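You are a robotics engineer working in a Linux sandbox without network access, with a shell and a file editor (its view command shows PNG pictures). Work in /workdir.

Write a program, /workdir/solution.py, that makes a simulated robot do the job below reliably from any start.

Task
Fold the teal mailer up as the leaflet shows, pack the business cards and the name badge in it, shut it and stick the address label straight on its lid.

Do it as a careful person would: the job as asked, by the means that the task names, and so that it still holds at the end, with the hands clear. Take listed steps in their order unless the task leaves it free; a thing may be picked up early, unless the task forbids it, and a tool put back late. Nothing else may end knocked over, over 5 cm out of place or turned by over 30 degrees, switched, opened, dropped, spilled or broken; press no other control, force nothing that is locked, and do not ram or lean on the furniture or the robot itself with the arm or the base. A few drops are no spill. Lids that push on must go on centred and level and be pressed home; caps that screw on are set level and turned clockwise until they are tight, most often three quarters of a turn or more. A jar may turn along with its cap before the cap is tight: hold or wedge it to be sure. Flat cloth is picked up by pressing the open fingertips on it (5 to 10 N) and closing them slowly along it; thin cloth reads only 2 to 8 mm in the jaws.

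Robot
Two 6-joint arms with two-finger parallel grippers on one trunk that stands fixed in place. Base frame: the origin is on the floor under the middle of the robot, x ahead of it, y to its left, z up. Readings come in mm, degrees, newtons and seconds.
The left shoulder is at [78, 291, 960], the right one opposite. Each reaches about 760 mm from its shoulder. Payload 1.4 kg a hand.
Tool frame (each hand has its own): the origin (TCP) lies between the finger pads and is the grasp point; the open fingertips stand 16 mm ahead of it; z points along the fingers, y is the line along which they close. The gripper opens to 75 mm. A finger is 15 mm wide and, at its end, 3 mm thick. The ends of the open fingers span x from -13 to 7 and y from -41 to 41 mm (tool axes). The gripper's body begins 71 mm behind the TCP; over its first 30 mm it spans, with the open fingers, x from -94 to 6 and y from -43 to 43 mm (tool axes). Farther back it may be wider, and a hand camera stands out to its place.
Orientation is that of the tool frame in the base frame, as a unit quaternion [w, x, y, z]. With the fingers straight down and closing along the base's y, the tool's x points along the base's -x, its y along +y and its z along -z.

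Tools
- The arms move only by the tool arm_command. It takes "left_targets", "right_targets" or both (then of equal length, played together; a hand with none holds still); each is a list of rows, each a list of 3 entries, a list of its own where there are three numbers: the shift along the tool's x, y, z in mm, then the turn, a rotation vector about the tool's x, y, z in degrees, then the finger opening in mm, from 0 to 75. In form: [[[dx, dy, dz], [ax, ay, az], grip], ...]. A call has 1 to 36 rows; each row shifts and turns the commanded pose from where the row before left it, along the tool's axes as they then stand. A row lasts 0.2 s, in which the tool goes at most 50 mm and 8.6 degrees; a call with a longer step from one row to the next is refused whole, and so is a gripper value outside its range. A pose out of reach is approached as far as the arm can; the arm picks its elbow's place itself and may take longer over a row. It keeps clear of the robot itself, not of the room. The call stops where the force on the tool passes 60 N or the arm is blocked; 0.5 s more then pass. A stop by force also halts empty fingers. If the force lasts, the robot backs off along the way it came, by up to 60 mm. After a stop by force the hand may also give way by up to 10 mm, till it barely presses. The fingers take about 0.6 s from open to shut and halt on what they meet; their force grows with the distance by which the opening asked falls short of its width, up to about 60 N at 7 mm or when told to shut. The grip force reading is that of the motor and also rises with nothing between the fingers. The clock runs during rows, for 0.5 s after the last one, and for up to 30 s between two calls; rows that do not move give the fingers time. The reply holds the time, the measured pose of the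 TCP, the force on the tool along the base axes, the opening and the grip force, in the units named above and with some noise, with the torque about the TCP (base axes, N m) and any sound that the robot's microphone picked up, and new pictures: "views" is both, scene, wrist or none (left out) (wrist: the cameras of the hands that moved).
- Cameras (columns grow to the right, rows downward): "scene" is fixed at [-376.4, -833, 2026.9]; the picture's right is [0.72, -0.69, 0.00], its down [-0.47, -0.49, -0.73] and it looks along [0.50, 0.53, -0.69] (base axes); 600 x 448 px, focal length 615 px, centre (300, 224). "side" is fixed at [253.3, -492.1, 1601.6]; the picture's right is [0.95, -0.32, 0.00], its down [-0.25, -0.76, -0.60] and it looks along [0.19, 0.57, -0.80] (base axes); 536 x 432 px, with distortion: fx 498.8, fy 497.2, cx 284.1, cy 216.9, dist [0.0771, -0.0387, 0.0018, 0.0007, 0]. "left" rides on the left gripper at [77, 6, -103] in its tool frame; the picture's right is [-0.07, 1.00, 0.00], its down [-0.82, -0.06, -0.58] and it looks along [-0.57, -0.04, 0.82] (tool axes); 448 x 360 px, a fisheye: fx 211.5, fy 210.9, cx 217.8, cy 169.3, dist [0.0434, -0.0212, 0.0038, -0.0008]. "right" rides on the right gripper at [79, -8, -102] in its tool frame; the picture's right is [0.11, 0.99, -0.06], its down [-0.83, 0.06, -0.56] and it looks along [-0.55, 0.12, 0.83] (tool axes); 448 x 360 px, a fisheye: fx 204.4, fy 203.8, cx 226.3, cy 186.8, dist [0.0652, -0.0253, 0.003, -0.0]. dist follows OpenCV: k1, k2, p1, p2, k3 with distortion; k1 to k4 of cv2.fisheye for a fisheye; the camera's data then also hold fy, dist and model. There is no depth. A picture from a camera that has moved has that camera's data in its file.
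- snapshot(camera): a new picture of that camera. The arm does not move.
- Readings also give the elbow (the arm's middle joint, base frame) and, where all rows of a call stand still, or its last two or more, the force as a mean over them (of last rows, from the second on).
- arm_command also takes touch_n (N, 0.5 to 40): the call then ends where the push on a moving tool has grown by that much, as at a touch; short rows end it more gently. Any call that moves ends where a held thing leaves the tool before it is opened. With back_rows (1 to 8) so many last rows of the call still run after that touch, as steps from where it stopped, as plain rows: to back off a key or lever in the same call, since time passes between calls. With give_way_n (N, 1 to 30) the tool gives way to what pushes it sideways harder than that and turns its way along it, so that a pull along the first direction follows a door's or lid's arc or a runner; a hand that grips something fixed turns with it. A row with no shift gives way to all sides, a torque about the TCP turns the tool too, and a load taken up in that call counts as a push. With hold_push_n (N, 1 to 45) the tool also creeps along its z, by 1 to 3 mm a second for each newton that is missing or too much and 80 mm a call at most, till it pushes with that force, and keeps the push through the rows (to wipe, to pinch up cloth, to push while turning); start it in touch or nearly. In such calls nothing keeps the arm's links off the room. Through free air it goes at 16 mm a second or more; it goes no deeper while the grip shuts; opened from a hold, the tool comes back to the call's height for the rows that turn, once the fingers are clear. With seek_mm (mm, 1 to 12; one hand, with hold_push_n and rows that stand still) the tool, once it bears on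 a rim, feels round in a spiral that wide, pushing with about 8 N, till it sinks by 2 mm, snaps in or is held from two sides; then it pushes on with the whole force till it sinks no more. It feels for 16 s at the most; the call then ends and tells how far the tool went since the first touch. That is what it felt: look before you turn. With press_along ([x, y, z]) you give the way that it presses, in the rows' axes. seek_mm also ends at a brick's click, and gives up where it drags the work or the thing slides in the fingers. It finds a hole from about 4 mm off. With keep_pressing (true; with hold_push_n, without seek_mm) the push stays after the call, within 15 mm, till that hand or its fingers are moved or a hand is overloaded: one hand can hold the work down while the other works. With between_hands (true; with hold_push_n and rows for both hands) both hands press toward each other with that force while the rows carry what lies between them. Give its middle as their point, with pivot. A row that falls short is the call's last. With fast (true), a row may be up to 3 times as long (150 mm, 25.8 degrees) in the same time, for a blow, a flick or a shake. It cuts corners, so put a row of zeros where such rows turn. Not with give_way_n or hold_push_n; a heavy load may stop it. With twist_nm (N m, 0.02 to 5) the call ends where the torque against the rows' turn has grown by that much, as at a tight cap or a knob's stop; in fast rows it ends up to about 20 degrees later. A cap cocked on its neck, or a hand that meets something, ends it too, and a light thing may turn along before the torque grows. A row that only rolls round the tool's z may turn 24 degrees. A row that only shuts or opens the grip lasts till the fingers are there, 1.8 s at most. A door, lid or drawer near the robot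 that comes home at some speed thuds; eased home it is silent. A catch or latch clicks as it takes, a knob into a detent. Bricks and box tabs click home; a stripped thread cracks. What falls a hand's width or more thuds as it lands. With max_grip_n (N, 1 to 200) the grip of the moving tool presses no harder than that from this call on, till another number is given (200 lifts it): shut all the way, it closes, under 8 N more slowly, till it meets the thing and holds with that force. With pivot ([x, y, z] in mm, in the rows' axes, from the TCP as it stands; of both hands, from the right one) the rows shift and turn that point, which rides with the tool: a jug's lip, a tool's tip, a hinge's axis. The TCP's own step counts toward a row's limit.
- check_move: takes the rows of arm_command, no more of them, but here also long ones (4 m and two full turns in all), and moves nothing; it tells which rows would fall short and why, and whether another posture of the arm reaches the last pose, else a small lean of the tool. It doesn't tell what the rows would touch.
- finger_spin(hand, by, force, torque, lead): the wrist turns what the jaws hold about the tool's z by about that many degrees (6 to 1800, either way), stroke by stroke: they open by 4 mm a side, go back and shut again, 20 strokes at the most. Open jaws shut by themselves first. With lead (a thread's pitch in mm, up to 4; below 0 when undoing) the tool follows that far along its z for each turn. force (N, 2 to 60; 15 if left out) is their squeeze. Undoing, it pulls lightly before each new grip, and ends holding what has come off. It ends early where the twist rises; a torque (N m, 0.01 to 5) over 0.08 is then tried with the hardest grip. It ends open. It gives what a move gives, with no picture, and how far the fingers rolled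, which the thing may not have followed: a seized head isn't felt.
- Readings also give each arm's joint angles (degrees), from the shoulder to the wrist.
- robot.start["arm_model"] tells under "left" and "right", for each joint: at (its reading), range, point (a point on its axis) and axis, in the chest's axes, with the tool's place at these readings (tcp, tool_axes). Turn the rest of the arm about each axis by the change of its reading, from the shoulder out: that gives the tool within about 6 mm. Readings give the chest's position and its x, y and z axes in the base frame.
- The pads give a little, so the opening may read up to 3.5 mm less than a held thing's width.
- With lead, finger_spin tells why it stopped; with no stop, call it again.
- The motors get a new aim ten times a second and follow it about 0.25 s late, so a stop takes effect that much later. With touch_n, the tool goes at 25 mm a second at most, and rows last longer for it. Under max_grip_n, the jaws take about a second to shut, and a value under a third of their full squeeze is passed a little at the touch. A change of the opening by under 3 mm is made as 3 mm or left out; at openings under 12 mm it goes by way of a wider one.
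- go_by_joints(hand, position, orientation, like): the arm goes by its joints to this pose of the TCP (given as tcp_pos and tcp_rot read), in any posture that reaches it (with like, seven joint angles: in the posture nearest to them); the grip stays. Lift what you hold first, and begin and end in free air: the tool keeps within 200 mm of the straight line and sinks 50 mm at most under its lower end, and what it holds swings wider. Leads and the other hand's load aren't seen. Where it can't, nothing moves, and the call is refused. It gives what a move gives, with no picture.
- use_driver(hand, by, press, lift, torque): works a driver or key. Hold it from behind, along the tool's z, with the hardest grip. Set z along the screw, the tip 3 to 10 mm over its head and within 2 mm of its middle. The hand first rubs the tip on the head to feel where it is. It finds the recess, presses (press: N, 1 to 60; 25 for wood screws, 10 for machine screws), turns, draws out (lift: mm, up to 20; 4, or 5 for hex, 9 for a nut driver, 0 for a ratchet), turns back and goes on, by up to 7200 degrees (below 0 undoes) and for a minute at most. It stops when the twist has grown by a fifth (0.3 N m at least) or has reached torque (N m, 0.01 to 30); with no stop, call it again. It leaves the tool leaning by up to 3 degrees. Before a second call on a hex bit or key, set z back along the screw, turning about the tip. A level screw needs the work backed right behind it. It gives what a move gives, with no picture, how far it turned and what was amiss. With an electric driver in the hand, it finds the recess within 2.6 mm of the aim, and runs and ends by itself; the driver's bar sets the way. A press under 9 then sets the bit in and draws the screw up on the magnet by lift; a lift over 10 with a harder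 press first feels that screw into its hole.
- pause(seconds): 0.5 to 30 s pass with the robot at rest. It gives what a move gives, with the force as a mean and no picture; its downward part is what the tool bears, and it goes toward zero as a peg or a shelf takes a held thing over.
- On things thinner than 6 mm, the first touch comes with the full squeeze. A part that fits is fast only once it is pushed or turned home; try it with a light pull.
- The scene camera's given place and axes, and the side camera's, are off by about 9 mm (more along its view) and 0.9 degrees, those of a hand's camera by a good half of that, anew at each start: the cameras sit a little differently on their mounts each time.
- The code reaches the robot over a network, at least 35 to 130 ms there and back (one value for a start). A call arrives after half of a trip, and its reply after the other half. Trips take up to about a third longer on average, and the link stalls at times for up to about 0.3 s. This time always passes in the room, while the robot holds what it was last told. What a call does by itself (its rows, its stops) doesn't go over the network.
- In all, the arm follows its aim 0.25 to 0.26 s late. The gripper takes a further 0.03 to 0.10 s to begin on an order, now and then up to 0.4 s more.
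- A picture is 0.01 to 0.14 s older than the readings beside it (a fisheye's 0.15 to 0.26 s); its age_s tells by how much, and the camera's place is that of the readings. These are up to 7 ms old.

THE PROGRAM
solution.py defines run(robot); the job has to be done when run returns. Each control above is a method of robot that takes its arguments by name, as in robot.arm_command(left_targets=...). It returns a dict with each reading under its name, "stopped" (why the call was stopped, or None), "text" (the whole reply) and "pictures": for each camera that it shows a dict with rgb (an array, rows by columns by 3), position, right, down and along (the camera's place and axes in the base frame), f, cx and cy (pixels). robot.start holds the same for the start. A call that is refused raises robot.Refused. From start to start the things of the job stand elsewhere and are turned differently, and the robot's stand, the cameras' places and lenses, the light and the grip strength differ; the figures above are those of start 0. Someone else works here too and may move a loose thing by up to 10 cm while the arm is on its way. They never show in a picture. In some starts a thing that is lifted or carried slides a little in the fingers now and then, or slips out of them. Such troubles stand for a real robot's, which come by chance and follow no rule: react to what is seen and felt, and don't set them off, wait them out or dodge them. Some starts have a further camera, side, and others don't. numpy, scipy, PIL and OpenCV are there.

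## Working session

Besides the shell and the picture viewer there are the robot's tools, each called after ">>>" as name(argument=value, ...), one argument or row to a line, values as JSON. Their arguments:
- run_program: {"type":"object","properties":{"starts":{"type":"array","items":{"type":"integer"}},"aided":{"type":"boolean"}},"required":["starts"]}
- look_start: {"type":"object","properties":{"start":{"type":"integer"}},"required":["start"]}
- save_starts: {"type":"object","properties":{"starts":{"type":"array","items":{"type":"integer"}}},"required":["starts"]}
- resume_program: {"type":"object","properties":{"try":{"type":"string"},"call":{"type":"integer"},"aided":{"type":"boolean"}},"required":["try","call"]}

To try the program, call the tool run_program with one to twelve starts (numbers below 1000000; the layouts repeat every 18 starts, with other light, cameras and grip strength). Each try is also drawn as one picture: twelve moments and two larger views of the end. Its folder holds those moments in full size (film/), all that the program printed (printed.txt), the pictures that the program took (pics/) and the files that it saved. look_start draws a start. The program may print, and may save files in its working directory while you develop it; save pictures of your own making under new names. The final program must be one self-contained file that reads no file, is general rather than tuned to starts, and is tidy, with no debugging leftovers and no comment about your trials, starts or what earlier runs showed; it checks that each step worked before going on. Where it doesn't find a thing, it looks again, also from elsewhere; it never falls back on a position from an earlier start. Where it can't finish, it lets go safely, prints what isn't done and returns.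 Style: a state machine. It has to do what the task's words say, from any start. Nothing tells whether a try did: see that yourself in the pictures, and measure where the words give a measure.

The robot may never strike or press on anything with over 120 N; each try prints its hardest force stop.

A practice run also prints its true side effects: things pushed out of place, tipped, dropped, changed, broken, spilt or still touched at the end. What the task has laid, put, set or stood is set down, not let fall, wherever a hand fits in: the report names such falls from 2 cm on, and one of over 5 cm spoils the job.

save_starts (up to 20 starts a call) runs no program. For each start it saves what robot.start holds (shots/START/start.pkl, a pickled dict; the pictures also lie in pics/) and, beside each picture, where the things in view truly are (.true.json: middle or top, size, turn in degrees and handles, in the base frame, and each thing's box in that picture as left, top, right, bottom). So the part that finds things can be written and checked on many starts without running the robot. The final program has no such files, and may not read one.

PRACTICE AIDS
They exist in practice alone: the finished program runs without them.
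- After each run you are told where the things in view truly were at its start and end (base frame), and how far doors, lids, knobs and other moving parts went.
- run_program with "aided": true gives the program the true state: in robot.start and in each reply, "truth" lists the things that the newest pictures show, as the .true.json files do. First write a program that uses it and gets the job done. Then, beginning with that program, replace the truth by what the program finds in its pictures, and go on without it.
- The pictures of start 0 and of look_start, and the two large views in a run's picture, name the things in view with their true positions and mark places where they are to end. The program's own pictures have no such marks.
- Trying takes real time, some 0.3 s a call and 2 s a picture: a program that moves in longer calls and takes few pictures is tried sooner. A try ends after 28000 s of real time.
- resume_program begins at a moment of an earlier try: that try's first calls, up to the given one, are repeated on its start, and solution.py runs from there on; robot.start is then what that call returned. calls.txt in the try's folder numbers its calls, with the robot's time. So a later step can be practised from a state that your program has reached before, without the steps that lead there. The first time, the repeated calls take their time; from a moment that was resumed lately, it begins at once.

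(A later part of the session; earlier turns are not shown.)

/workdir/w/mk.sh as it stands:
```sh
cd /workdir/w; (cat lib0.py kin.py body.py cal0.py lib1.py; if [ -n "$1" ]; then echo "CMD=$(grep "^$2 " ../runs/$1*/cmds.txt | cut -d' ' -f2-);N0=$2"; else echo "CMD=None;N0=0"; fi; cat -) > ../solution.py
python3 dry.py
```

>>> run_program(
  starts=[720001,720003,720005,720007,720009,720011,720013,720015,720017],
)

```text
start 720001: the program ran to its end; ended at 1821 s after 789 calls; force stops 0; side effects: none; picture: runs/154_start720001/film.png
truly, at the start (base frame, mm): teal mailer middle [407.0, -38.0, 754.0], turned -111.0 degrees; business cards middle [647.0, -264.0, 762.0], turned 76.0 degrees; teal mailer inside top [411.0, -40.0, 755.0], turned -111.0 degrees; name badge middle [434.0, -304.0, 761.0], turned 25.0 degrees; address label middle [601.0, 254.0, 828.0], turned -121.0 degrees; teal mailer front wall middle [329.0, -8.0, 754.0], turned to 0.0 degrees (shut 90.0, open 0.0); teal mailer right inner wall middle [338.0, -217.0, 754.0], turned to 0.0 degrees (shut 90.0, open 0.0); teal mailer right wall top middle [349.0, -189.0, 754.0], turned to 0.0 degrees (shut 90.0, open 0.0); teal mailer left front ear middle [374.0, 106.0, 754.0], turned to -0.0 degrees (shut 90.0, open 0.0); teal mailer right outer wall middle [360.0, -159.0, 754.0], turned to 0.0 degrees (shut 90.0, open 0.0); teal mailer right front ear middle [286.0, -123.0, 754.0], turned to -0.0 degrees (shut 90.0, open 0.0); teal mailer right back ear middle [440.0, -182.0, 754.0], turned to 0.0 degrees (shut 90.0, open 0.0); teal mailer left outer wall middle [454.0, 83.0, 754.0], turned to 0.0 degrees (shut 90.0, open 0.0); teal mailer left wall top middle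 [465.0, 112.0, 754.0], turned to 0.0 degrees (shut 90.0, open 0.0); teal mailer left inner wall middle [476.0, 141.0, 754.0], turned to 0.0 degrees (shut 90.0, open 0.0); teal mailer right lid wing middle [523.0, -205.0, 754.0], turned to 0.0 degrees (shut 90.0, open 0.0)
truly, at the end (base frame, mm): teal mailer middle [396.0, 73.0, 754.0], turned -90.0 degrees; business cards middle [396.0, 38.0, 764.0], turned 1.0 degrees; teal mailer inside top [400.0, 73.0, 755.0], turned -90.0 degrees; name badge middle [487.0, -223.0, 771.0], turned 72.0 degrees; address label middle [601.0, 254.0, 828.0], turned -121.0 degrees; teal mailer left lid wing middle [451.0, 187.0, 867.0], turned to 0.8 degrees (shut 90.0, open 0.0); name slat middle [347.0, -552.0, 770.0], turned -97.0 degrees; teal mailer left wall top middle [395.0, 172.0, 812.0], turned to 89.9 degrees (shut 90.0, open 0.0); name slat middle [384.0, -556.0, 770.0], turned -97.0 degrees; teal mailer left front ear middle [364.0, 171.0, 781.0], turned to 89.8 degrees (shut 90.0, open 0.0); teal mailer left outer wall middle [395.0, 174.0, 783.0], turned to 89.6 degrees (shut 90.0, open 0.0); teal mailer left inner wall middle [395.0, 169.0, 783.0], turned to 90.5 degrees (shut 90.0, open 0.0); name slat middle [422.0, -561.0, 770.0], turned -97.0 degrees; teal mailer left back ear middle [426.0, 172.0, 781.0], turned to 89.8 degrees (shut 90.0, open 0.0); teal mailer tuck flap middle [452.0, 73.0, 945.0], turned to 1.3 degrees (shut 90.0, open 0.0); slat holder middle [441.0, -563.0, 760.0], turned -97.0 degrees
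truly, parts that move: teal mailer front wall turns from 90 (shut) to 0 (open) degrees: 0 at the start, 0 to 145.9 on the way, 89.7 at the end; teal mailer right inner wall turns from 90 (shut) to 0 (open) degrees: 0 at the start, 0 to 107.8 on the way, 92.6 at the end; teal mailer right wall top turns from 90 (shut) to 0 (open) degrees: 0 at the start, 0 to 103 on the way, 87.6 at the end; teal mailer left front ear turns from 90 (shut) to 0 (open) degrees: -0 at the start, -19 to 169 on the way, 89.8 at the end; teal mailer right outer wall turns from 90 (shut) to 0 (open) degrees: 0 at the start, 0 to 90.5 on the way, 89.6 at the end; teal mailer right front ear turns from 90 (shut) to 0 (open) degrees: -0 at the start, -19 to 153.6 on the way, 89.5 at the end; teal mailer right back ear turns from 90 (shut) to 0 (open) degrees: 0 at the start, -14.4 to 156.1 on the way, 89.5 at the end; teal mailer left outer wall turns from 90 (shut) to 0 (open) degrees: 0 at the start, 0 to 90.5 on the way, 89.6 at the end
fold_ears: no name badge to be seen
fold_ears: no name badge to be seen
fold_ears: no name badge to be seen
pack: no name badge to be seen
pack: no name badge to be seen
pack: no name badge to be seen
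pack: no name badge to be seen
pack: no name badge to be seen
pack: no name badge to be seen
pack: no name badge to be seen
pack: no name badge to be seen
pack: no name badge to be seen
pack: no name badge to be seen
pack: no name badge to be seen
pack: no name badge to be seen
pack: there is no place to look from
pack: no name badge to be seen
pack: no name badge to be seen
pack: no name badge to be seen
pack: no name badge to be seen
pack: no name badge to be seen
Not done: pack, settle items, fold wings, fold flap, shut, press lid, take label, stick label, press label, inspect

start 720003: the program ran to its end; ended at 1693 s after 728 calls; force stops 0; side effects: none; picture: runs/154_start720003/film.png
truly, at the start (base frame, mm): teal mailer middle [485.0, 89.0, 753.0], turned -2.0 degrees; business cards middle [444.0, -182.0, 761.0], turned 105.0 degrees; teal mailer inside top [485.0, 93.0, 754.0], turned -2.0 degrees; name badge middle [704.0, -82.0, 760.0], turned 123.0 degrees; address label middle [441.0, 427.0, 828.0], turned -68.0 degrees; teal mailer left lid wing middle [377.0, 261.0, 753.0], turned to 0.0 degrees (shut 90.0, open 0.0); teal mailer left back ear middle [365.0, 176.0, 753.0], turned to 0.0 degrees (shut 90.0, open 0.0); teal mailer left wall top middle [324.0, 95.0, 753.0], turned to 0.0 degrees (shut 90.0, open 0.0); teal mailer left inner wall middle [293.0, 96.0, 753.0], turned to 0.0 degrees (shut 90.0, open 0.0); teal mailer left outer wall middle [355.0, 93.0, 753.0], turned to -0.0 degrees (shut 90.0, open 0.0); teal mailer lid middle [491.0, 256.0, 753.0], turned to -0.0 degrees (shut 90.0, open 0.0); teal mailer back wall middle [488.0, 173.0, 753.0], turned to -0.0 degrees (shut 90.0, open 0.0); name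 slat middle [458.0, -429.0, 770.0], turned -78.0 degrees; teal mailer tuck flap middle [493.0, 336.0, 753.0], turned to -0.0 degrees (shut 90.0, open 0.0); teal mailer left front ear middle [360.0, 11.0, 753.0], turned to -0.0 degrees (shut 90.0, open 0.0); name slat middle [497.0, -421.0, 770.0], turned -78.0 degrees
truly, at the end (base frame, mm): teal mailer middle [467.0, -48.0, 753.0], turned -85.0 degrees; business cards middle [475.0, -76.0, 763.0], turned -178.0 degrees; name badge middle [482.0, -2.0, 762.0], turned -178.0 degrees; address label middle [466.0, -64.0, 811.0], turned -84.0 degrees; name slat middle [458.0, -429.0, 770.0], turned -78.0 degrees; label feeder middle [482.0, 444.0, 790.0], turned -68.0 degrees; name slat middle [497.0, -421.0, 770.0], turned -78.0 degrees; name slat middle [536.0, -413.0, 770.0], turned -78.0 degrees; teal mailer right wall top middle [475.0, -146.0, 812.0], turned to 87.7 degrees (shut 90.0, open 0.0); teal mailer right front ear middle [444.0, -148.0, 781.0], turned to 89.5 degrees (shut 90.0, open 0.0); slat holder middle [556.0, -409.0, 760.0], turned -78.0 degrees; name slat middle [576.0, -405.0, 770.0], turned -78.0 degrees; teal mailer right outer wall middle [475.0, -148.0, 783.0], turned to 89.6 degrees (shut 90.0, open 0.0); teal mailer right inner wall middle [475.0, -143.0, 783.0], turned to 92.0 degrees (shut 90.0, open 0.0); teal mailer right lid wing middle [473.0, -135.0, 788.0], turned to 102.6 degrees (shut 90.0, open 0.0); teal mailer right back ear middle [505.0, -143.0, 781.0], turned to 89.5 degrees (shut 90.0, open 0.0)
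truly, parts that move: teal mailer left lid wing turns from 90 (shut) to 0 (open) degrees: 0 at the start, 0 to 172 on the way, 102.9 at the end; teal mailer left back ear turns from 90 (shut) to 0 (open) degrees: 0 at the start, -20.6 to 154.9 on the way, 89.5 at the end; teal mailer left wall top turns from 90 (shut) to 0 (open) degrees: 0 at the start, -0.2 to 103 on the way, 88.6 at the end; teal mailer left inner wall turns from 90 (shut) to 0 (open) degrees: 0 at the start, 0 to 106.4 on the way, 91.2 at the end; teal mailer left outer wall turns from 90 (shut) to 0 (open) degrees: -0 at the start, -0 to 90.5 on the way, 89.6 at the end; teal mailer lid turns from 90 (shut) to 0 (open) degrees: -0 at the start, -12.3 to 91.3 on the way, 91.3 at the end; teal mailer back wall turns from 90 (shut) to 0 (open) degrees: -0 at the start, -0 to 149.1 on the way, 90.9 at the end; teal mailer tuck flap turns from 90 (shut) to 0 (open) degrees: -0 at the start, -0.2 to 113.9 on the way, 88.3 at the end

start 720005: the program ran to its end; ended at 1503 s after 688 calls; force stops 0; side effects: none; picture: runs/154_start720005/film.png
truly, at the start (base frame, mm): teal mailer middle [428.0, 38.0, 754.0], turned -95.0 degrees; business cards middle [471.0, -292.0, 762.0], turned 172.0 degrees; teal mailer inside top [432.0, 38.0, 755.0], turned -95.0 degrees; name badge middle [328.0, -326.0, 761.0], turned 157.0 degrees; address label middle [622.0, 307.0, 828.0], turned -91.0 degrees; teal mailer left front ear middle [358.0, 168.0, 754.0], turned to -0.0 degrees (shut 90.0, open 0.0); teal mailer front wall middle [345.0, 46.0, 754.0], turned to 0.0 degrees (shut 90.0, open 0.0); teal mailer right inner wall middle [410.0, -153.0, 754.0], turned to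 0.0 degrees (shut 90.0, open 0.0); teal mailer right wall top middle [413.0, -122.0, 754.0], turned to 0.0 degrees (shut 90.0, open 0.0); teal mailer right front ear middle [334.0, -76.0, 754.0], turned to -0.0 degrees (shut 90.0, open 0.0); teal mailer left outer wall middle [440.0, 168.0, 754.0], turned to 0.0 degrees (shut 90.0, open 0.0); teal mailer right outer wall middle [416.0, -91.0, 754.0], turned to 0.0 degrees (shut 90.0, open 0.0); teal mailer left wall top middle [443.0, 199.0, 754.0], turned to 0.0 degrees (shut 90.0, open 0.0); teal mailer left inner wall middle [446.0, 229.0, 754.0], turned to 0.0 degrees (shut 90.0, open 0.0); teal mailer right back ear middle [498.0, -92.0, 754.0], turned to 0.0 degrees (shut 90.0, open 0.0); teal mailer left back ear middle [522.0, 152.0, 754.0], turned to 0.0 degrees (shut 90.0, open 0.0)
truly, at the end (base frame, mm): teal mailer middle [485.0, -43.0, 754.0], turned -90.0 degrees; teal mailer inside top [489.0, -43.0, 755.0], turned -90.0 degrees; name badge middle [496.0, -6.0, 763.0], turned 180.0 degrees; address label middle [481.0, -60.0, 811.0], turned -89.0 degrees; name slat middle [329.0, -491.0, 770.0], turned -100.0 degrees; name slat middle [366.0, -498.0, 770.0], turned -100.0 degrees; name slat middle [403.0, -504.0, 770.0], turned -100.0 degrees; slat holder middle [421.0, -507.0, 760.0], turned -100.0 degrees; name slat middle [440.0, -510.0, 770.0], turned -100.0 degrees; name slat middle [476.0, -517.0, 770.0], turned -100.0 degrees; name slat middle [513.0, -523.0, 770.0], turned -100.0 degrees; teal mailer right wall top middle [486.0, -142.0, 812.0], turned to 95.5 degrees (shut 90.0, open 0.0); teal mailer right front ear middle [454.0, -142.0, 782.0], turned to 89.5 degrees (shut 90.0, open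 0.0); teal mailer right outer wall middle [486.0, -144.0, 783.0], turned to 89.6 degrees (shut 90.0, open 0.0); teal mailer right inner wall middle [485.0, -139.0, 783.0], turned to 83.7 degrees (shut 90.0, open 0.0); teal mailer right lid wing middle [485.0, -131.0, 789.0], turned to 102.8 degrees (shut 90.0, open 0.0)
truly, parts that move: teal mailer left front ear turns from 90 (shut) to 0 (open) degrees: -0 at the start, -18 to 163.4 on the way, 89.5 at the end; teal mailer front wall turns from 90 (shut) to 0 (open) degrees: 0 at the start, 0 to 145.6 on the way, 89.4 at the end; teal mailer right inner wall turns from 90 (shut) to 0 (open) degrees: 0 at the start, 0 to 105.7 on the way, 83.7 at the end; teal mailer right wall top turns from 90 (shut) to 0 (open) degrees: 0 at the start, 0 to 102.9 on the way, 95.5 at the end; teal mailer right front ear turns from 90 (shut) to 0 (open) degrees: -0 at the start, -18 to 147.1 on the way, 89.5 at the end; teal mailer left outer wall turns from 90 (shut) to 0 (open) degrees: 0 at the start, 0 to 90.6 on the way, 89.6 at the end; teal mailer right outer wall turns from 90 (shut) to 0 (open) degrees: 0 at the start, 0 to 90.5 on the way, 89.6 at the end; teal mailer left wall top turns from 90 (shut) to 0 (open) degrees: 0 at the start, -0.2 to 102.5 on the way, 95.9 at the end
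fold_sides: the left hand does not hold what it should

start 720007: the program ran to its end; ended at 1555 s after 661 calls; force stops 0; side effects: none; picture: runs/154_start720007/film.png
truly, at the start (base frame, mm): teal mailer middle [468.0, 7.0, 760.0], turned -81.0 degrees; business cards middle [363.0, -247.0, 768.0], turned -74.0 degrees; teal mailer inside top [472.0, 7.0, 761.0], turned -81.0 degrees; name badge middle [630.0, -266.0, 768.0], turned -122.0 degrees; address label middle [525.0, 267.0, 835.0], turned -57.0 degrees; teal mailer right front ear middle [405.0, -127.0, 760.0], turned to -0.0 degrees (shut 90.0, open 0.0); teal mailer right inner wall middle [497.0, -183.0, 760.0], turned to 0.0 degrees (shut 90.0, open 0.0); teal mailer right wall top middle [492.0, -153.0, 760.0], turned to 0.0 degrees (shut 90.0, open 0.0); teal mailer right outer wall middle [487.0, -122.0, 760.0], turned to 0.0 degrees (shut 90.0, open 0.0); teal mailer left front ear middle [368.0, 116.0, 760.0], turned to -0.0 degrees (shut 90.0, open 0.0); teal mailer front wall middle [385.0, -6.0, 760.0], turned to 0.0 degrees (shut 90.0, open 0.0); teal mailer left outer wall middle [448.0, 135.0, 760.0], turned to 0.0 degrees (shut 90.0, open 0.0); teal mailer left wall top middle [444.0, 166.0, 760.0], turned to 0.0 degrees (shut 90.0, open 0.0); teal mailer right back ear middle [568.0, -102.0, 760.0], turned to 0.0 degrees (shut 90.0, open 0.0); teal mailer left inner wall middle [439.0, 197.0, 760.0], turned to 0.0 degrees (shut 90.0, open 0.0); name slat middle [428.0, -494.0, 776.0], turned -87.0 degrees
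truly, at the end (base frame, mm): teal mailer middle [477.0, -47.0, 760.0], turned -91.0 degrees; business cards middle [481.0, -82.0, 770.0], turned 180.0 degrees; teal mailer inside top [481.0, -47.0, 761.0], turned -91.0 degrees; address label middle [476.0, -65.0, 817.0], turned -91.0 degrees; name slat middle [428.0, -494.0, 776.0], turned -87.0 degrees; name slat middle [465.0, -492.0, 776.0], turned -87.0 degrees; name slat middle [502.0, -489.0, 776.0], turned -87.0 degrees; slat holder middle [520.0, -488.0, 766.0], turned -87.0 degrees; teal mailer right wall top middle [476.0, -146.0, 818.0], turned to 95.5 degrees (shut 90.0, open 0.0); name slat middle [539.0, -487.0, 776.0], turned -87.0 degrees; label feeder middle [562.0, 291.0, 797.0], turned -57.0 degrees; teal mailer right outer wall middle [476.0, -148.0, 789.0], turned to 89.6 degrees (shut 90.0, open 0.0); teal mailer right inner wall middle [476.0, -143.0, 789.0], turned to 83.7 degrees (shut 90.0, open 0.0); teal mailer right lid wing middle [476.0, -134.0, 795.0], turned to 102.9 degrees (shut 90.0, open 0.0); name slat middle [576.0, -485.0, 776.0], turned -87.0 degrees; teal mailer right back ear middle [506.0, -146.0, 787.0], turned to 89.5 degrees (shut 90.0, open 0.0)
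truly, parts that move: teal mailer right front ear turns from 90 (shut) to 0 (open) degrees: -0 at the start, -17.9 to 149.8 on the way, 89.5 at the end; teal mailer right inner wall turns from 90 (shut) to 0 (open) degrees: 0 at the start, 0 to 110 on the way, 83.7 at the end; teal mailer right wall top turns from 90 (shut) to 0 (open) degrees: 0 at the start, 0 to 102.8 on the way, 95.5 at the end; teal mailer right outer wall turns from 90 (shut) to 0 (open) degrees: 0 at the start, 0 to 90.5 on the way, 89.6 at the end; teal mailer left front ear turns from 90 (shut) to 0 (open) degrees: -0 at the start, -17.9 to 168.7 on the way, 89.5 at the end; teal mailer front wall turns from 90 (shut) to 0 (open) degrees: 0 at the start, 0 to 145.6 on the way, 89.5 at the end; teal mailer left outer wall turns from 90 (shut) to 0 (open) degrees: 0 at the start, 0 to 90.5 on the way, 89.6 at the end; teal mailer left wall top turns from 90 (shut) to 0 (open) degrees: 0 at the start, -0.2 to 102.9 on the way, 95.4 at the end
lay_out_blank: a pose was out of reach

start 720009: the program ran to its end; ended at 1562 s after 688 calls; force stops 0; side effects: none; picture: runs/154_start720009/film.png
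truly, at the start (base frame, mm): teal mailer middle [445.0, 104.0, 743.0], turned -92.0 degrees; business cards middle [576.0, -151.0, 751.0], turned 20.0 degrees; teal mailer inside top [449.0, 104.0, 744.0], turned -92.0 degrees; name badge middle [704.0, -105.0, 750.0], turned -92.0 degrees; address label middle [589.0, 427.0, 818.0], turned -109.0 degrees; teal mailer front wall middle [361.0, 108.0, 743.0], turned to 0.0 degrees (shut 90.0, open 0.0); teal mailer left front ear middle [367.0, 230.0, 743.0], turned to -0.0 degrees (shut 90.0, open 0.0); teal mailer left outer wall middle [450.0, 234.0, 743.0], turned to 0.0 degrees (shut 90.0, open 0.0); teal mailer right front ear middle [358.0, -15.0, 743.0], turned to -0.0 degrees (shut 90.0, open 0.0); teal mailer left wall top middle [451.0, 266.0, 743.0], turned to 0.0 degrees (shut 90.0, open 0.0); teal mailer left inner wall middle [452.0, 296.0, 743.0], turned to 0.0 degrees (shut 90.0, open 0.0); teal mailer right outer wall middle [440.0, -25.0, 743.0], turned to 0.0 degrees (shut 90.0, open 0.0); teal mailer back wall middle [529.0, 101.0, 743.0], turned to -0.0 degrees (shut 90.0, open 0.0); name slat middle [558.0, -371.0, 758.0], turned -78.0 degrees; teal mailer left back ear middle [532.0, 224.0, 743.0], turned to 0.0 degrees (shut 90.0, open 0.0); teal mailer right wall top middle [439.0, -57.0, 743.0], turned to 0.0 degrees (shut 90.0, open 0.0)
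truly, at the end (base frame, mm): teal mailer middle [470.0, 99.0, 743.0], turned -90.0 degrees; business cards middle [479.0, 64.0, 753.0], turned 0.0 degrees; teal mailer inside top [474.0, 99.0, 744.0], turned -90.0 degrees; name badge middle [479.0, 138.0, 752.0], turned -179.0 degrees; address label middle [469.0, 80.0, 800.0], turned -89.0 degrees; teal mailer left wall top middle [470.0, 198.0, 801.0], turned to 96.1 degrees (shut 90.0, open 0.0); teal mailer left front ear middle [438.0, 197.0, 771.0], turned to 89.5 degrees (shut 90.0, open 0.0); teal mailer left outer wall middle [470.0, 200.0, 772.0], turned to 89.6 degrees (shut 90.0, open 0.0); teal mailer left inner wall middle [470.0, 195.0, 772.0], turned to 83.4 degrees (shut 90.0, open 0.0); teal mailer left lid wing middle [469.0, 186.0, 778.0], turned to 103.0 degrees (shut 90.0, open 0.0); name slat middle [558.0, -371.0, 758.0], turned -78.0 degrees; teal mailer left back ear middle [500.0, 197.0, 770.0], turned to 89.5 degrees (shut 90.0, open 0.0); name slat middle [593.0, -363.0, 758.0], turned -78.0 degrees; teal mailer front wall middle [414.0, 99.0, 772.0], turned to 89.4 degrees (shut 90.0, open 0.0); teal mailer tuck flap middle [417.0, 99.0, 771.0], turned to 88.3 degrees (shut 90.0, open 0.0); teal mailer lid middle [470.0, 99.0, 799.0], turned to 91.3 degrees (shut 90.0, open 0.0)
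truly, parts that move: teal mailer front wall turns from 90 (shut) to 0 (open) degrees: 0 at the start, 0 to 145.2 on the way, 89.4 at the end; teal mailer left front ear turns from 90 (shut) to 0 (open) degrees: -0 at the start, -6 to 153.7 on the way, 89.5 at the end; teal mailer left outer wall turns from 90 (shut) to 0 (open) degrees: 0 at the start, 0 to 90.5 on the way, 89.6 at the end; teal mailer right front ear turns from 90 (shut) to 0 (open) degrees: -0 at the start, -16.8 to 149.4 on the way, 89.5 at the end; teal mailer left wall top turns from 90 (shut) to 0 (open) degrees: 0 at the start, -0.2 to 102.7 on the way, 96.1 at the end; teal mailer left inner wall turns from 90 (shut) to 0 (open) degrees: 0 at the start, 0 to 104.9 on the way, 83.4 at the end; teal mailer right outer wall turns from 90 (shut) to 0 (open) degrees: 0 at the start, 0 to 90.5 on the way, 89.6 at the end; teal mailer back wall turns from 90 (shut) to 0 (open) degrees: -0 at the start, -0 to 152 on the way, 90.9 at the end

start 720011: the program ran to its end; ended at 1448 s after 613 calls; force stops 0; side effects: none; picture: runs/154_start720011/film.png
truly, at the start (base frame, mm): teal mailer middle [403.0, 37.0, 756.0], turned -106.0 degrees; business cards middle [391.0, -313.0, 764.0], turned -107.0 degrees; teal mailer inside top [407.0, 36.0, 757.0], turned -106.0 degrees; name badge middle [592.0, -224.0, 763.0], turned -152.0 degrees; address label middle [528.0, 324.0, 831.0], turned -118.0 degrees; teal mailer right inner wall middle [351.0, -148.0, 756.0], turned to 0.0 degrees (shut 90.0, open 0.0); teal mailer front wall middle [322.0, 59.0, 756.0], turned to 0.0 degrees (shut 90.0, open 0.0); teal mailer right wall top middle [359.0, -119.0, 756.0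], turned to 0.0 degrees (shut 90.0, open 0.0); teal mailer left front ear middle [357.0, 177.0, 756.0], turned to -0.0 degrees (shut 90.0, open 0.0); teal mailer right front ear middle [290.0, -59.0, 756.0], turned to -0.0 degrees (shut 90.0, open 0.0); teal mailer right outer wall middle [368.0, -89.0, 756.0], turned to 0.0 degrees (shut 90.0, open 0.0); teal mailer left outer wall middle [438.0, 162.0, 756.0], turned to 0.0 degrees (shut 90.0, open 0.0); teal mailer left wall top middle [446.0, 192.0, 756.0], turned to 0.0 degrees (shut 90.0, open 0.0); teal mailer right back ear middle [449.0, -104.0, 756.0], turned to 0.0 degrees (shut 90.0, open 0.0); teal mailer left inner wall middle [455.0, 222.0, 756.0], turned to 0.0 degrees (shut 90.0, open 0.0); teal mailer back wall middle [484.0, 14.0, 756.0], turned to -0.0 degrees (shut 90.0, open 0.0)
truly, at the end (base frame, mm): teal mailer middle [452.0, -46.0, 756.0], turned -90.0 degrees; teal mailer inside top [456.0, -46.0, 757.0], turned -90.0 degrees; name badge middle [458.0, -9.0, 765.0], turned 180.0 degrees; address label middle [449.0, -68.0, 814.0], turned -90.0 degrees; name slat middle [388.0, -493.0, 773.0], turned -91.0 degrees; name slat middle [427.0, -493.0, 773.0], turned -91.0 degrees; name slat middle [467.0, -494.0, 773.0], turned -91.0 degrees; slat holder middle [486.0, -494.0, 763.0], turned -91.0 degrees; name slat middle [506.0, -495.0, 773.0], turned -91.0 degrees; teal mailer right wall top middle [452.0, -145.0, 814.0], turned to 95.7 degrees (shut 90.0, open 0.0); teal mailer right front ear middle [421.0, -145.0, 784.0], turned to 89.5 degrees (shut 90.0, open 0.0); label feeder middle [566.0, 303.0, 793.0], turned -118.0 degrees; teal mailer right outer wall middle [452.0, -147.0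, 786.0], turned to 89.6 degrees (shut 90.0, open 0.0); name slat middle [545.0, -495.0, 773.0], turned -91.0 degrees; teal mailer right inner wall middle [452.0, -142.0, 786.0], turned to 83.6 degrees (shut 90.0, open 0.0); teal mailer right lid wing middle [451.0, -134.0, 791.0], turned to 103.0 degrees (shut 90.0, open 0.0)
truly, parts that move: teal mailer right inner wall turns from 90 (shut) to 0 (open) degrees: 0 at the start, 0 to 106 on the way, 83.6 at the end; teal mailer front wall turns from 90 (shut) to 0 (open) degrees: 0 at the start, 0 to 146.5 on the way, 89.6 at the end; teal mailer right wall top turns from 90 (shut) to 0 (open) degrees: 0 at the start, 0 to 103 on the way, 95.7 at the end; teal mailer left front ear turns from 90 (shut) to 0 (open) degrees: -0 at the start, -20.8 to 148.5 on the way, 89.5 at the end; teal mailer right front ear turns from 90 (shut) to 0 (open) degrees: -0 at the start, -8.9 to 168.7 on the way, 89.5 at the end; teal mailer right outer wall turns from 90 (shut) to 0 (open) degrees: 0 at the start, 0 to 90.5 on the way, 89.6 at the end; teal mailer left outer wall turns from 90 (shut) to 0 (open) degrees: 0 at the start, 0 to 90.5 on the way, 89.6 at the end; teal mailer left wall top turns from 90 (shut) to 0 (open) degrees: 0 at the start, -0.2 to 102.6 on the way, 95.7 at the end

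start 720013: the program ran to its end; ended at 1504 s after 632 calls; force stops 0; side effects: none; picture: runs/154_start720013/film.png
truly, at the start (base frame, mm): teal mailer middle [425.0, 39.0, 751.0], turned 134.0 degrees; business cards middle [621.0, -413.0, 759.0], turned 14.0 degrees; teal mailer inside top [422.0, 36.0, 752.0], turned 134.0 degrees; name badge middle [422.0, -337.0, 758.0], turned -51.0 degrees; address label middle [456.0, 261.0, 825.0], turned -99.0 degrees; teal mailer right back ear middle [281.0, 71.0, 751.0], turned to 0.0 degrees (shut 90.0, open 0.0); teal mailer right lid wing middle [224.0, 6.0, 751.0], turned to 0.0 degrees (shut 90.0, open 0.0); teal mailer right outer wall middle [335.0, 133.0, 751.0], turned to 0.0 degrees (shut 90.0, open 0.0); teal mailer right wall top middle [314.0, 156.0, 751.0], turned to 0.0 degrees (shut 90.0, open 0.0); teal mailer tuck flap middle [246.0, -131.0, 751.0], turned to -0.0 degrees (shut 90.0, open 0.0); teal mailer right inner wall middle [292.0, 178.0, 751.0], turned to 0.0 degrees (shut 90.0, open 0.0); teal mailer lid middle [304.0, -76.0, 751.0], turned to -0.0 degrees (shut 90.0, open 0.0); teal mailer left lid wing middle [382.0, -160.0, 751.0], turned to 0.0 degrees (shut 90.0, open 0.0); teal mailer back wall middle [364.0, -19.0, 751.0], turned to -0.0 degrees (shut 90.0, open 0.0); teal mailer right front ear middle [400.0, 185.0, 751.0], turned to -0.0 degrees (shut 90.0, open 0.0); teal mailer left back ear middle [450.0, -106.0, 751.0], turned to 0.0 degrees (shut 90.0, open 0.0)
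truly, at the end (base frame, mm): teal mailer middle [314.0, -348.0, 751.0], turned -138.0 degrees; business cards middle [621.0, -413.0, 759.0], turned 14.0 degrees; teal mailer inside top [317.0, -351.0, 752.0], turned -138.0 degrees; name badge middle [487.0, -380.0, 758.0], turned -10.0 degrees; address label middle [456.0, 261.0, 825.0], turned -99.0 degrees; teal mailer tuck flap middle [339.0, -376.0, 941.0], turned to 0.4 degrees (shut 90.0, open 0.0); teal mailer lid middle [347.0, -385.0, 862.0], turned to 9.3 degrees (shut 90.0, open 0.0); teal mailer right lid wing middle [262.0, -461.0, 864.0], turned to 0.2 degrees (shut 90.0, open 0.0); teal mailer left lid wing middle [432.0, -308.0, 864.0], turned to -1.1 degrees (shut 90.0, open 0.0); teal mailer right wall top middle [241.0, -414.0, 809.0], turned to 93.0 degrees (shut 90.0, open 0.0); teal mailer back wall middle [351.0, -389.0, 780.0], turned to 88.6 degrees (shut 90.0, open 0.0); teal mailer right inner wall middle [243.0, -413.0, 780.0], turned to 87.1 degrees (shut 90.0, open 0.0); teal mailer right outer wall middle [239.0, -416.0, 780.0], turned to 89.6 degrees (shut 90.0, open 0.0); teal mailer right back ear middle [262.0, -438.0, 779.0], turned to 89.5 degrees (shut 90.0, open 0.0); teal mailer front wall middle [278.0, -308.0, 780.0], turned to 91.3 degrees (shut 90.0, open 0.0); teal mailer left inner wall middle [394.0, -276.0, 807.0], turned to 63.0 degrees (shut 90.0, open 0.0)
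truly, parts that move: teal mailer right back ear turns from 90 (shut) to 0 (open) degrees: 0 at the start, -25.1 to 146.8 on the way, 89.5 at the end; teal mailer right lid wing turns from 90 (shut) to 0 (open) degrees: 0 at the start, -6.1 to 5.4 on the way, 0.2 at the end; teal mailer right outer wall turns from 90 (shut) to 0 (open) degrees: 0 at the start, 0 to 90.5 on the way, 89.6 at the end; teal mailer right wall top turns from 90 (shut) to 0 (open) degrees: 0 at the start, 0 to 102.6 on the way, 93 at the end; teal mailer tuck flap turns from 90 (shut) to 0 (open) degrees: -0 at the start, -0 to 0.5 on the way, 0.4 at the end; teal mailer right inner wall turns from 90 (shut) to 0 (open) degrees: 0 at the start, 0 to 105.3 on the way, 87.1 at the end; teal mailer lid turns from 90 (shut) to 0 (open) degrees: -0 at the start, -1.4 to 26.8 on the way, 9.3 at the end; teal mailer left lid wing turns from 90 (shut) to 0 (open) degrees: 0 at the start, -1.3 to 1.3 on the way, -1.1 at the end
fold_sides: a pose was out of reach
fold_sides: the left hand does not hold what it should
fold_sides: the left hand does not hold what it should
fold_sides: a pose was out of reach
fold_sides: the left hand does not hold what it should
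fold_sides: the left hand does not hold what it should
fold_sides: the left hand does not hold what it should
fold_sides: the left hand does not hold what it should
fold_sides: the left hand does not hold what it should
fold_sides: the left hand does not hold what it should
fold_sides: the left hand does not hold what it should
fold_sides: the left hand does not hold what it should
fold_sides: there is no room for the next move
Not done: fold sides, pack, settle items, fold wings, fold flap, shut, press lid, take label, stick label, press label, inspect

start 720015: the program ran to its end; ended at 1539 s after 659 calls; force stops 0; side effects: none; picture: runs/154_start720015/film.png
truly, at the start (base frame, mm): teal mailer middle [376.0, -91.0, 743.0], turned -120.0 degrees; business cards middle [537.0, -317.0, 752.0], turned 100.0 degrees; teal mailer inside top [379.0, -93.0, 744.0], turned -120.0 degrees; name badge middle [382.0, -400.0, 750.0], turned 74.0 degrees; address label middle [638.0, 219.0, 818.0], turned -99.0 degrees; teal mailer right wall top middle [295.0, -231.0, 743.0], turned to -0.0 degrees (shut 90.0, open 0.0); teal mailer right inner wall middle [279.0, -257.0, 743.0], turned to -0.0 degrees (shut 90.0, open 0.0); teal mailer right outer wall middle [310.0, -204.0, 743.0], turned to 0.0 degrees (shut 90.0, open 0.0); teal mailer right back ear middle [385.0, -239.0, 743.0], turned to 0.0 degrees (shut 90.0, open 0.0); teal mailer front wall middle [304.0, -49.0, 743.0], turned to -0.0 degrees (shut 90.0, open 0.0); teal mailer left front ear middle [367.0, 56.0, 743.0], turned to -0.0 degrees (shut 90.0, open 0.0); teal mailer right front ear middle [243.0, -156.0, 743.0], turned to 0.0 degrees (shut 90.0, open 0.0);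 teal mailer right lid wing middle [464.0, -275.0, 743.0], turned to 0.0 degrees (shut 90.0, open 0.0); teal mailer back wall middle [448.0, -134.0, 743.0], turned to -0.0 degrees (shut 90.0, open 0.0); teal mailer left outer wall middle [441.0, 21.0, 743.0], turned to -0.0 degrees (shut 90.0, open 0.0); teal mailer left wall top middle [457.0, 48.0, 743.0], turned to -0.0 degrees (shut 90.0, open 0.0)
truly, at the end (base frame, mm): teal mailer middle [482.0, -22.0, 743.0], turned -89.0 degrees; business cards middle [487.0, -55.0, 753.0], turned -179.0 degrees; teal mailer inside top [486.0, -22.0, 744.0], turned -89.0 degrees; name badge middle [488.0, 15.0, 752.0], turned -180.0 degrees; address label middle [483.0, -37.0, 800.0], turned -89.0 degrees; name slat middle [277.0, -596.0, 758.0], turned -100.0 degrees; name slat middle [312.0, -602.0, 758.0], turned -100.0 degrees; name slat middle [347.0, -609.0, 758.0], turned -100.0 degrees; name slat middle [383.0, -615.0, 758.0], turned -100.0 degrees; slat holder middle [365.0, -612.0, 749.0], turned -100.0 degrees; name slat middle [418.0, -622.0, 758.0], turned -100.0 degrees; teal mailer right wall top middle [484.0, -121.0, 801.0], turned to 95.7 degrees (shut 90.0, open 0.0); teal mailer right front ear middle [453.0, -121.0, 771.0], turned to 89.5 degrees (shut 90.0, open 0.0); name slat middle [453.0, -628.0, 758.0], turned -100.0 degrees; teal mailer right outer wall middle [484.0, -123.0, 772.0], turned to 89.6 degrees (shut 90.0, open 0.0); teal mailer right inner wall middle [484.0, -118.0, 772.0], turned to 83.6 degrees (shut 90.0, open 0.0)
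truly, parts that move: teal mailer right wall top turns from 90 (shut) to 0 (open) degrees: -0 at the start, -0.1 to 102.6 on the way, 95.7 at the end; teal mailer right inner wall turns from 90 (shut) to 0 (open) degrees: -0 at the start, -0.1 to 104.4 on the way, 83.6 at the end; teal mailer right outer wall turns from 90 (shut) to 0 (open) degrees: 0 at the start, 0 to 90.5 on the way, 89.6 at the end; teal mailer right back ear turns from 90 (shut) to 0 (open) degrees: 0 at the start, -36.1 to 157.3 on the way, 89.5 at the end; teal mailer front wall turns from 90 (shut) to 0 (open) degrees: -0 at the start, -0 to 145.9 on the way, 89.5 at the end; teal mailer left front ear turns from 90 (shut) to 0 (open) degrees: -0 at the start, -18.8 to 138.3 on the way, 89.5 at the end; teal mailer right front ear turns from 90 (shut) to 0 (open) degrees: 0 at the start, -7.5 to 168.2 on the way, 89.5 at the end; teal mailer right lid wing turns from 90 (shut) to 0 (open) degrees: 0 at the start, -4.5 to 172 on the way, 102.4 at the end
fold_sides: the left hand does not hold what it should

start 720017: the program ran to its end; ended at 1471 s after 635 calls; force stops 0; side effects: none; picture: runs/154_start720017/film.png
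truly, at the start (base frame, mm): teal mailer middle [468.0, -238.0, 748.0], turned -114.0 degrees; business cards middle [374.0, -532.0, 756.0], turned 155.0 degrees; teal mailer inside top [471.0, -239.0, 749.0], turned -114.0 degrees; name badge middle [618.0, -515.0, 755.0], turned 102.0 degrees; address label middle [693.0, 32.0, 822.0], turned -90.0 degrees; teal mailer right front ear middle [342.0, -316.0, 748.0], turned to -0.0 degrees (shut 90.0, open 0.0); teal mailer right inner wall middle [389.0, -413.0, 748.0], turned to 0.0 degrees (shut 90.0, open 0.0); teal mailer right wall top middle [402.0, -385.0, 748.0], turned to 0.0 degrees (shut 90.0, open 0.0); teal mailer right outer wall middle [415.0, -356.0, 748.0], turned to 0.0 degrees (shut 90.0, open 0.0); teal mailer left front ear middle [443.0, -92.0, 748.0], turned to -0.0 degrees (shut 90.0, open 0.0); teal mailer front wall middle [391.0, -203.0, 748.0], turned to 0.0 degrees (shut 90.0, open 0.0); teal mailer right back ear middle [493.0, -383.0, 748.0], turned to 0.0 degrees (shut 90.0, open 0.0); teal mailer left outer wall middle [521.0, -119.0, 748.0], turned to 0.0 degrees (shut 90.0, open 0.0); teal mailer left wall top middle [534.0, -90.0, 748.0], turned to 0.0 degrees (shut 90.0, open 0.0); teal mailer left inner wall middle [546.0, -62.0, 748.0], turned to 0.0 degrees (shut 90.0, open 0.0); teal mailer back wall middle [545.0, -272.0, 748.0], turned to -0.0 degrees (shut 90.0, open 0.0)
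truly, at the end (base frame, mm): teal mailer middle [462.0, -147.0, 748.0], turned -80.0 degrees; business cards middle [466.0, -181.0, 758.0], turned -170.0 degrees; teal mailer inside top [466.0, -146.0, 749.0], turned -80.0 degrees; name badge middle [462.0, -105.0, 757.0], turned -170.0 degrees; address label middle [463.0, -163.0, 805.0], turned -83.0 degrees; teal mailer right wall top middle [478.0, -244.0, 805.0], turned to 95.6 degrees (shut 90.0, open 0.0); teal mailer right front ear middle [448.0, -249.0, 775.0], turned to 89.5 degrees (shut 90.0, open 0.0); teal mailer right outer wall middle [479.0, -246.0, 777.0], turned to 89.6 degrees (shut 90.0, open 0.0); teal mailer right lid wing middle [476.0, -233.0, 782.0], turned to 103.0 degrees (shut 90.0, open 0.0); teal mailer right inner wall middle [478.0, -241.0, 777.0], turned to 83.7 degrees (shut 90.0, open 0.0); teal mailer front wall middle [408.0, -156.0, 776.0], turned to 89.4 degrees (shut 90.0, open 0.0); teal mailer tuck flap middle [410.0, -155.0, 775.0], turned to 88.0 degrees (shut 90.0, open 0.0); teal mailer right back ear middle [508.0, -239.0, 775.0], turned to 89.5 degrees (shut 90.0, open 0.0); teal mailer lid middle [462.0, -147.0, 804.0], turned to 91.5 degrees (shut 90.0, open 0.0); teal mailer back wall middle [516.0, -138.0, 777.0], turned to 90.8 degrees (shut 90.0, open 0.0); name slat middle [343.0, -701.0, 764.0], turned -105.0 degrees
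truly, parts that move: teal mailer right front ear turns from 90 (shut) to 0 (open) degrees: -0 at the start, -25.5 to 146.3 on the way, 89.5 at the end; teal mailer right inner wall turns from 90 (shut) to 0 (open) degrees: 0 at the start, -0.1 to 103.7 on the way, 83.7 at the end; teal mailer right wall top turns from 90 (shut) to 0 (open) degrees: 0 at the start, -0.1 to 102.8 on the way, 95.6 at the end; teal mailer right outer wall turns from 90 (shut) to 0 (open) degrees: 0 at the start, 0 to 90.5 on the way, 89.6 at the end; teal mailer left front ear turns from 90 (shut) to 0 (open) degrees: -0 at the start, -25.5 to 157.2 on the way, 89.5 at the end; teal mailer front wall turns from 90 (shut) to 0 (open) degrees: 0 at the start, -0.1 to 148.2 on the way, 89.4 at the end; teal mailer right back ear turns from 90 (shut) to 0 (open) degrees: 0 at the start, -31.9 to 162.2 on the way, 89.5 at the end; teal mailer left outer wall turns from 90 (shut) to 0 (open) degrees: 0 at the start, 0 to 90.5 on the way, 89.6 at the end
pack: the business cards moved
pack: the name badge moved
```

```bash
cd /workdir && ls s && cat s/fin.sh s/mk.sh s/e.sh && ls runs/154_start720001 runs/154_start720001/film && ls runs/154_start720001/pics | wc -l
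```

```text
10_head.py
20_arm.py
30_mailer.py
40_vision.py
42_things.py
45_calib.py
50_bench.py
52_map.py
60_motion.py
65_eyes.py
70_moves.py
72_handling.py
74_worker.py
76_shove.py
80_job.py
a.py
bf.py
chk.py
ct.py
dev.py
dr.sh
dry.py
e.sh
ed.py
fin.sh
gl.py
gp.py
l.sh
last.sh
lz.py
mk.sh
mkdata.py
mm.py
mock.py
mt.py
o.sh
off.py
offd.py
pk.py
pos.py
q.sh
sh.py
sl.py
tk.py
tr.py
tv.py
und.py
x.py
x.txt
cd /workdir/s; cat [0-9]*.py | grep -v '^ *LOG(' > ../solution.py; python3 und.py; python3 -m pyflakes ../solution.py 2>/dev/null; wc ../solution.py
# mk.sh "python settings" [rundir call]...
cd /workdir/s; cat [0-9]*.py dev.py > ../solution.py; echo "$1" >> ../solution.py; shift
while [ -n "$1" ]; do python3 -c "
import pickle,glob
S=pickle.load(open(glob.glob('/workdir/runs/$1')[0]+'/states.pkl','rb'))[0];print('RESUME +=',[[s for s in S if s[1]==$2][-1]])" >> ../solution.py; shift 2; done
python3 und.py
# events only: setbacks, notes, sounds, label figures, repeated states
for d in $(ls -d /workdir/runs/$1_start$2* | sort -V); do echo -n "== $(basename $d): "
awk '/^#/{ if (NF==3) {c[$3]++; if (!($3 in o)) {o[$3]=++n; nm[n]=$3}; at=$1} ; next} /^ *(T|site|grasp|aside|held|strain|leans|easiest|\.[0-9]|label|g |~.*address)/{next} /^ *M /{ if ($0 !~ /\?0\.(0[5-9]|[1-9])/) next} /heard: (click,? ?)+$/{next} {sub(/^ +/,""); printf "%s%s|", ($0 ~ /^[a-z_]+:/ ? at " " : ""), $0} END{for(i=1;i<=n;i++) printf " %s%d", substr(nm[i], index(nm[i],"_")+1, 3), c[nm[i]]; print ""}' $d/out.txt | sed 's/forearm leant on something, up to/leant/g' | cut -c1-${3:-900}; done
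runs/154_start720001:
calls.txt
film
film.png
pics
printed.txt
solution.py

runs/154_start720001/film:
00_0s.png
01_50s.png
02_104s.png
03_155s.png
04_260s.png
05_408s.png
06_635s.png
07_831s.png
08_1043s.png
09_1223s.png
10_1504s.png
11_1821s.png
526
```

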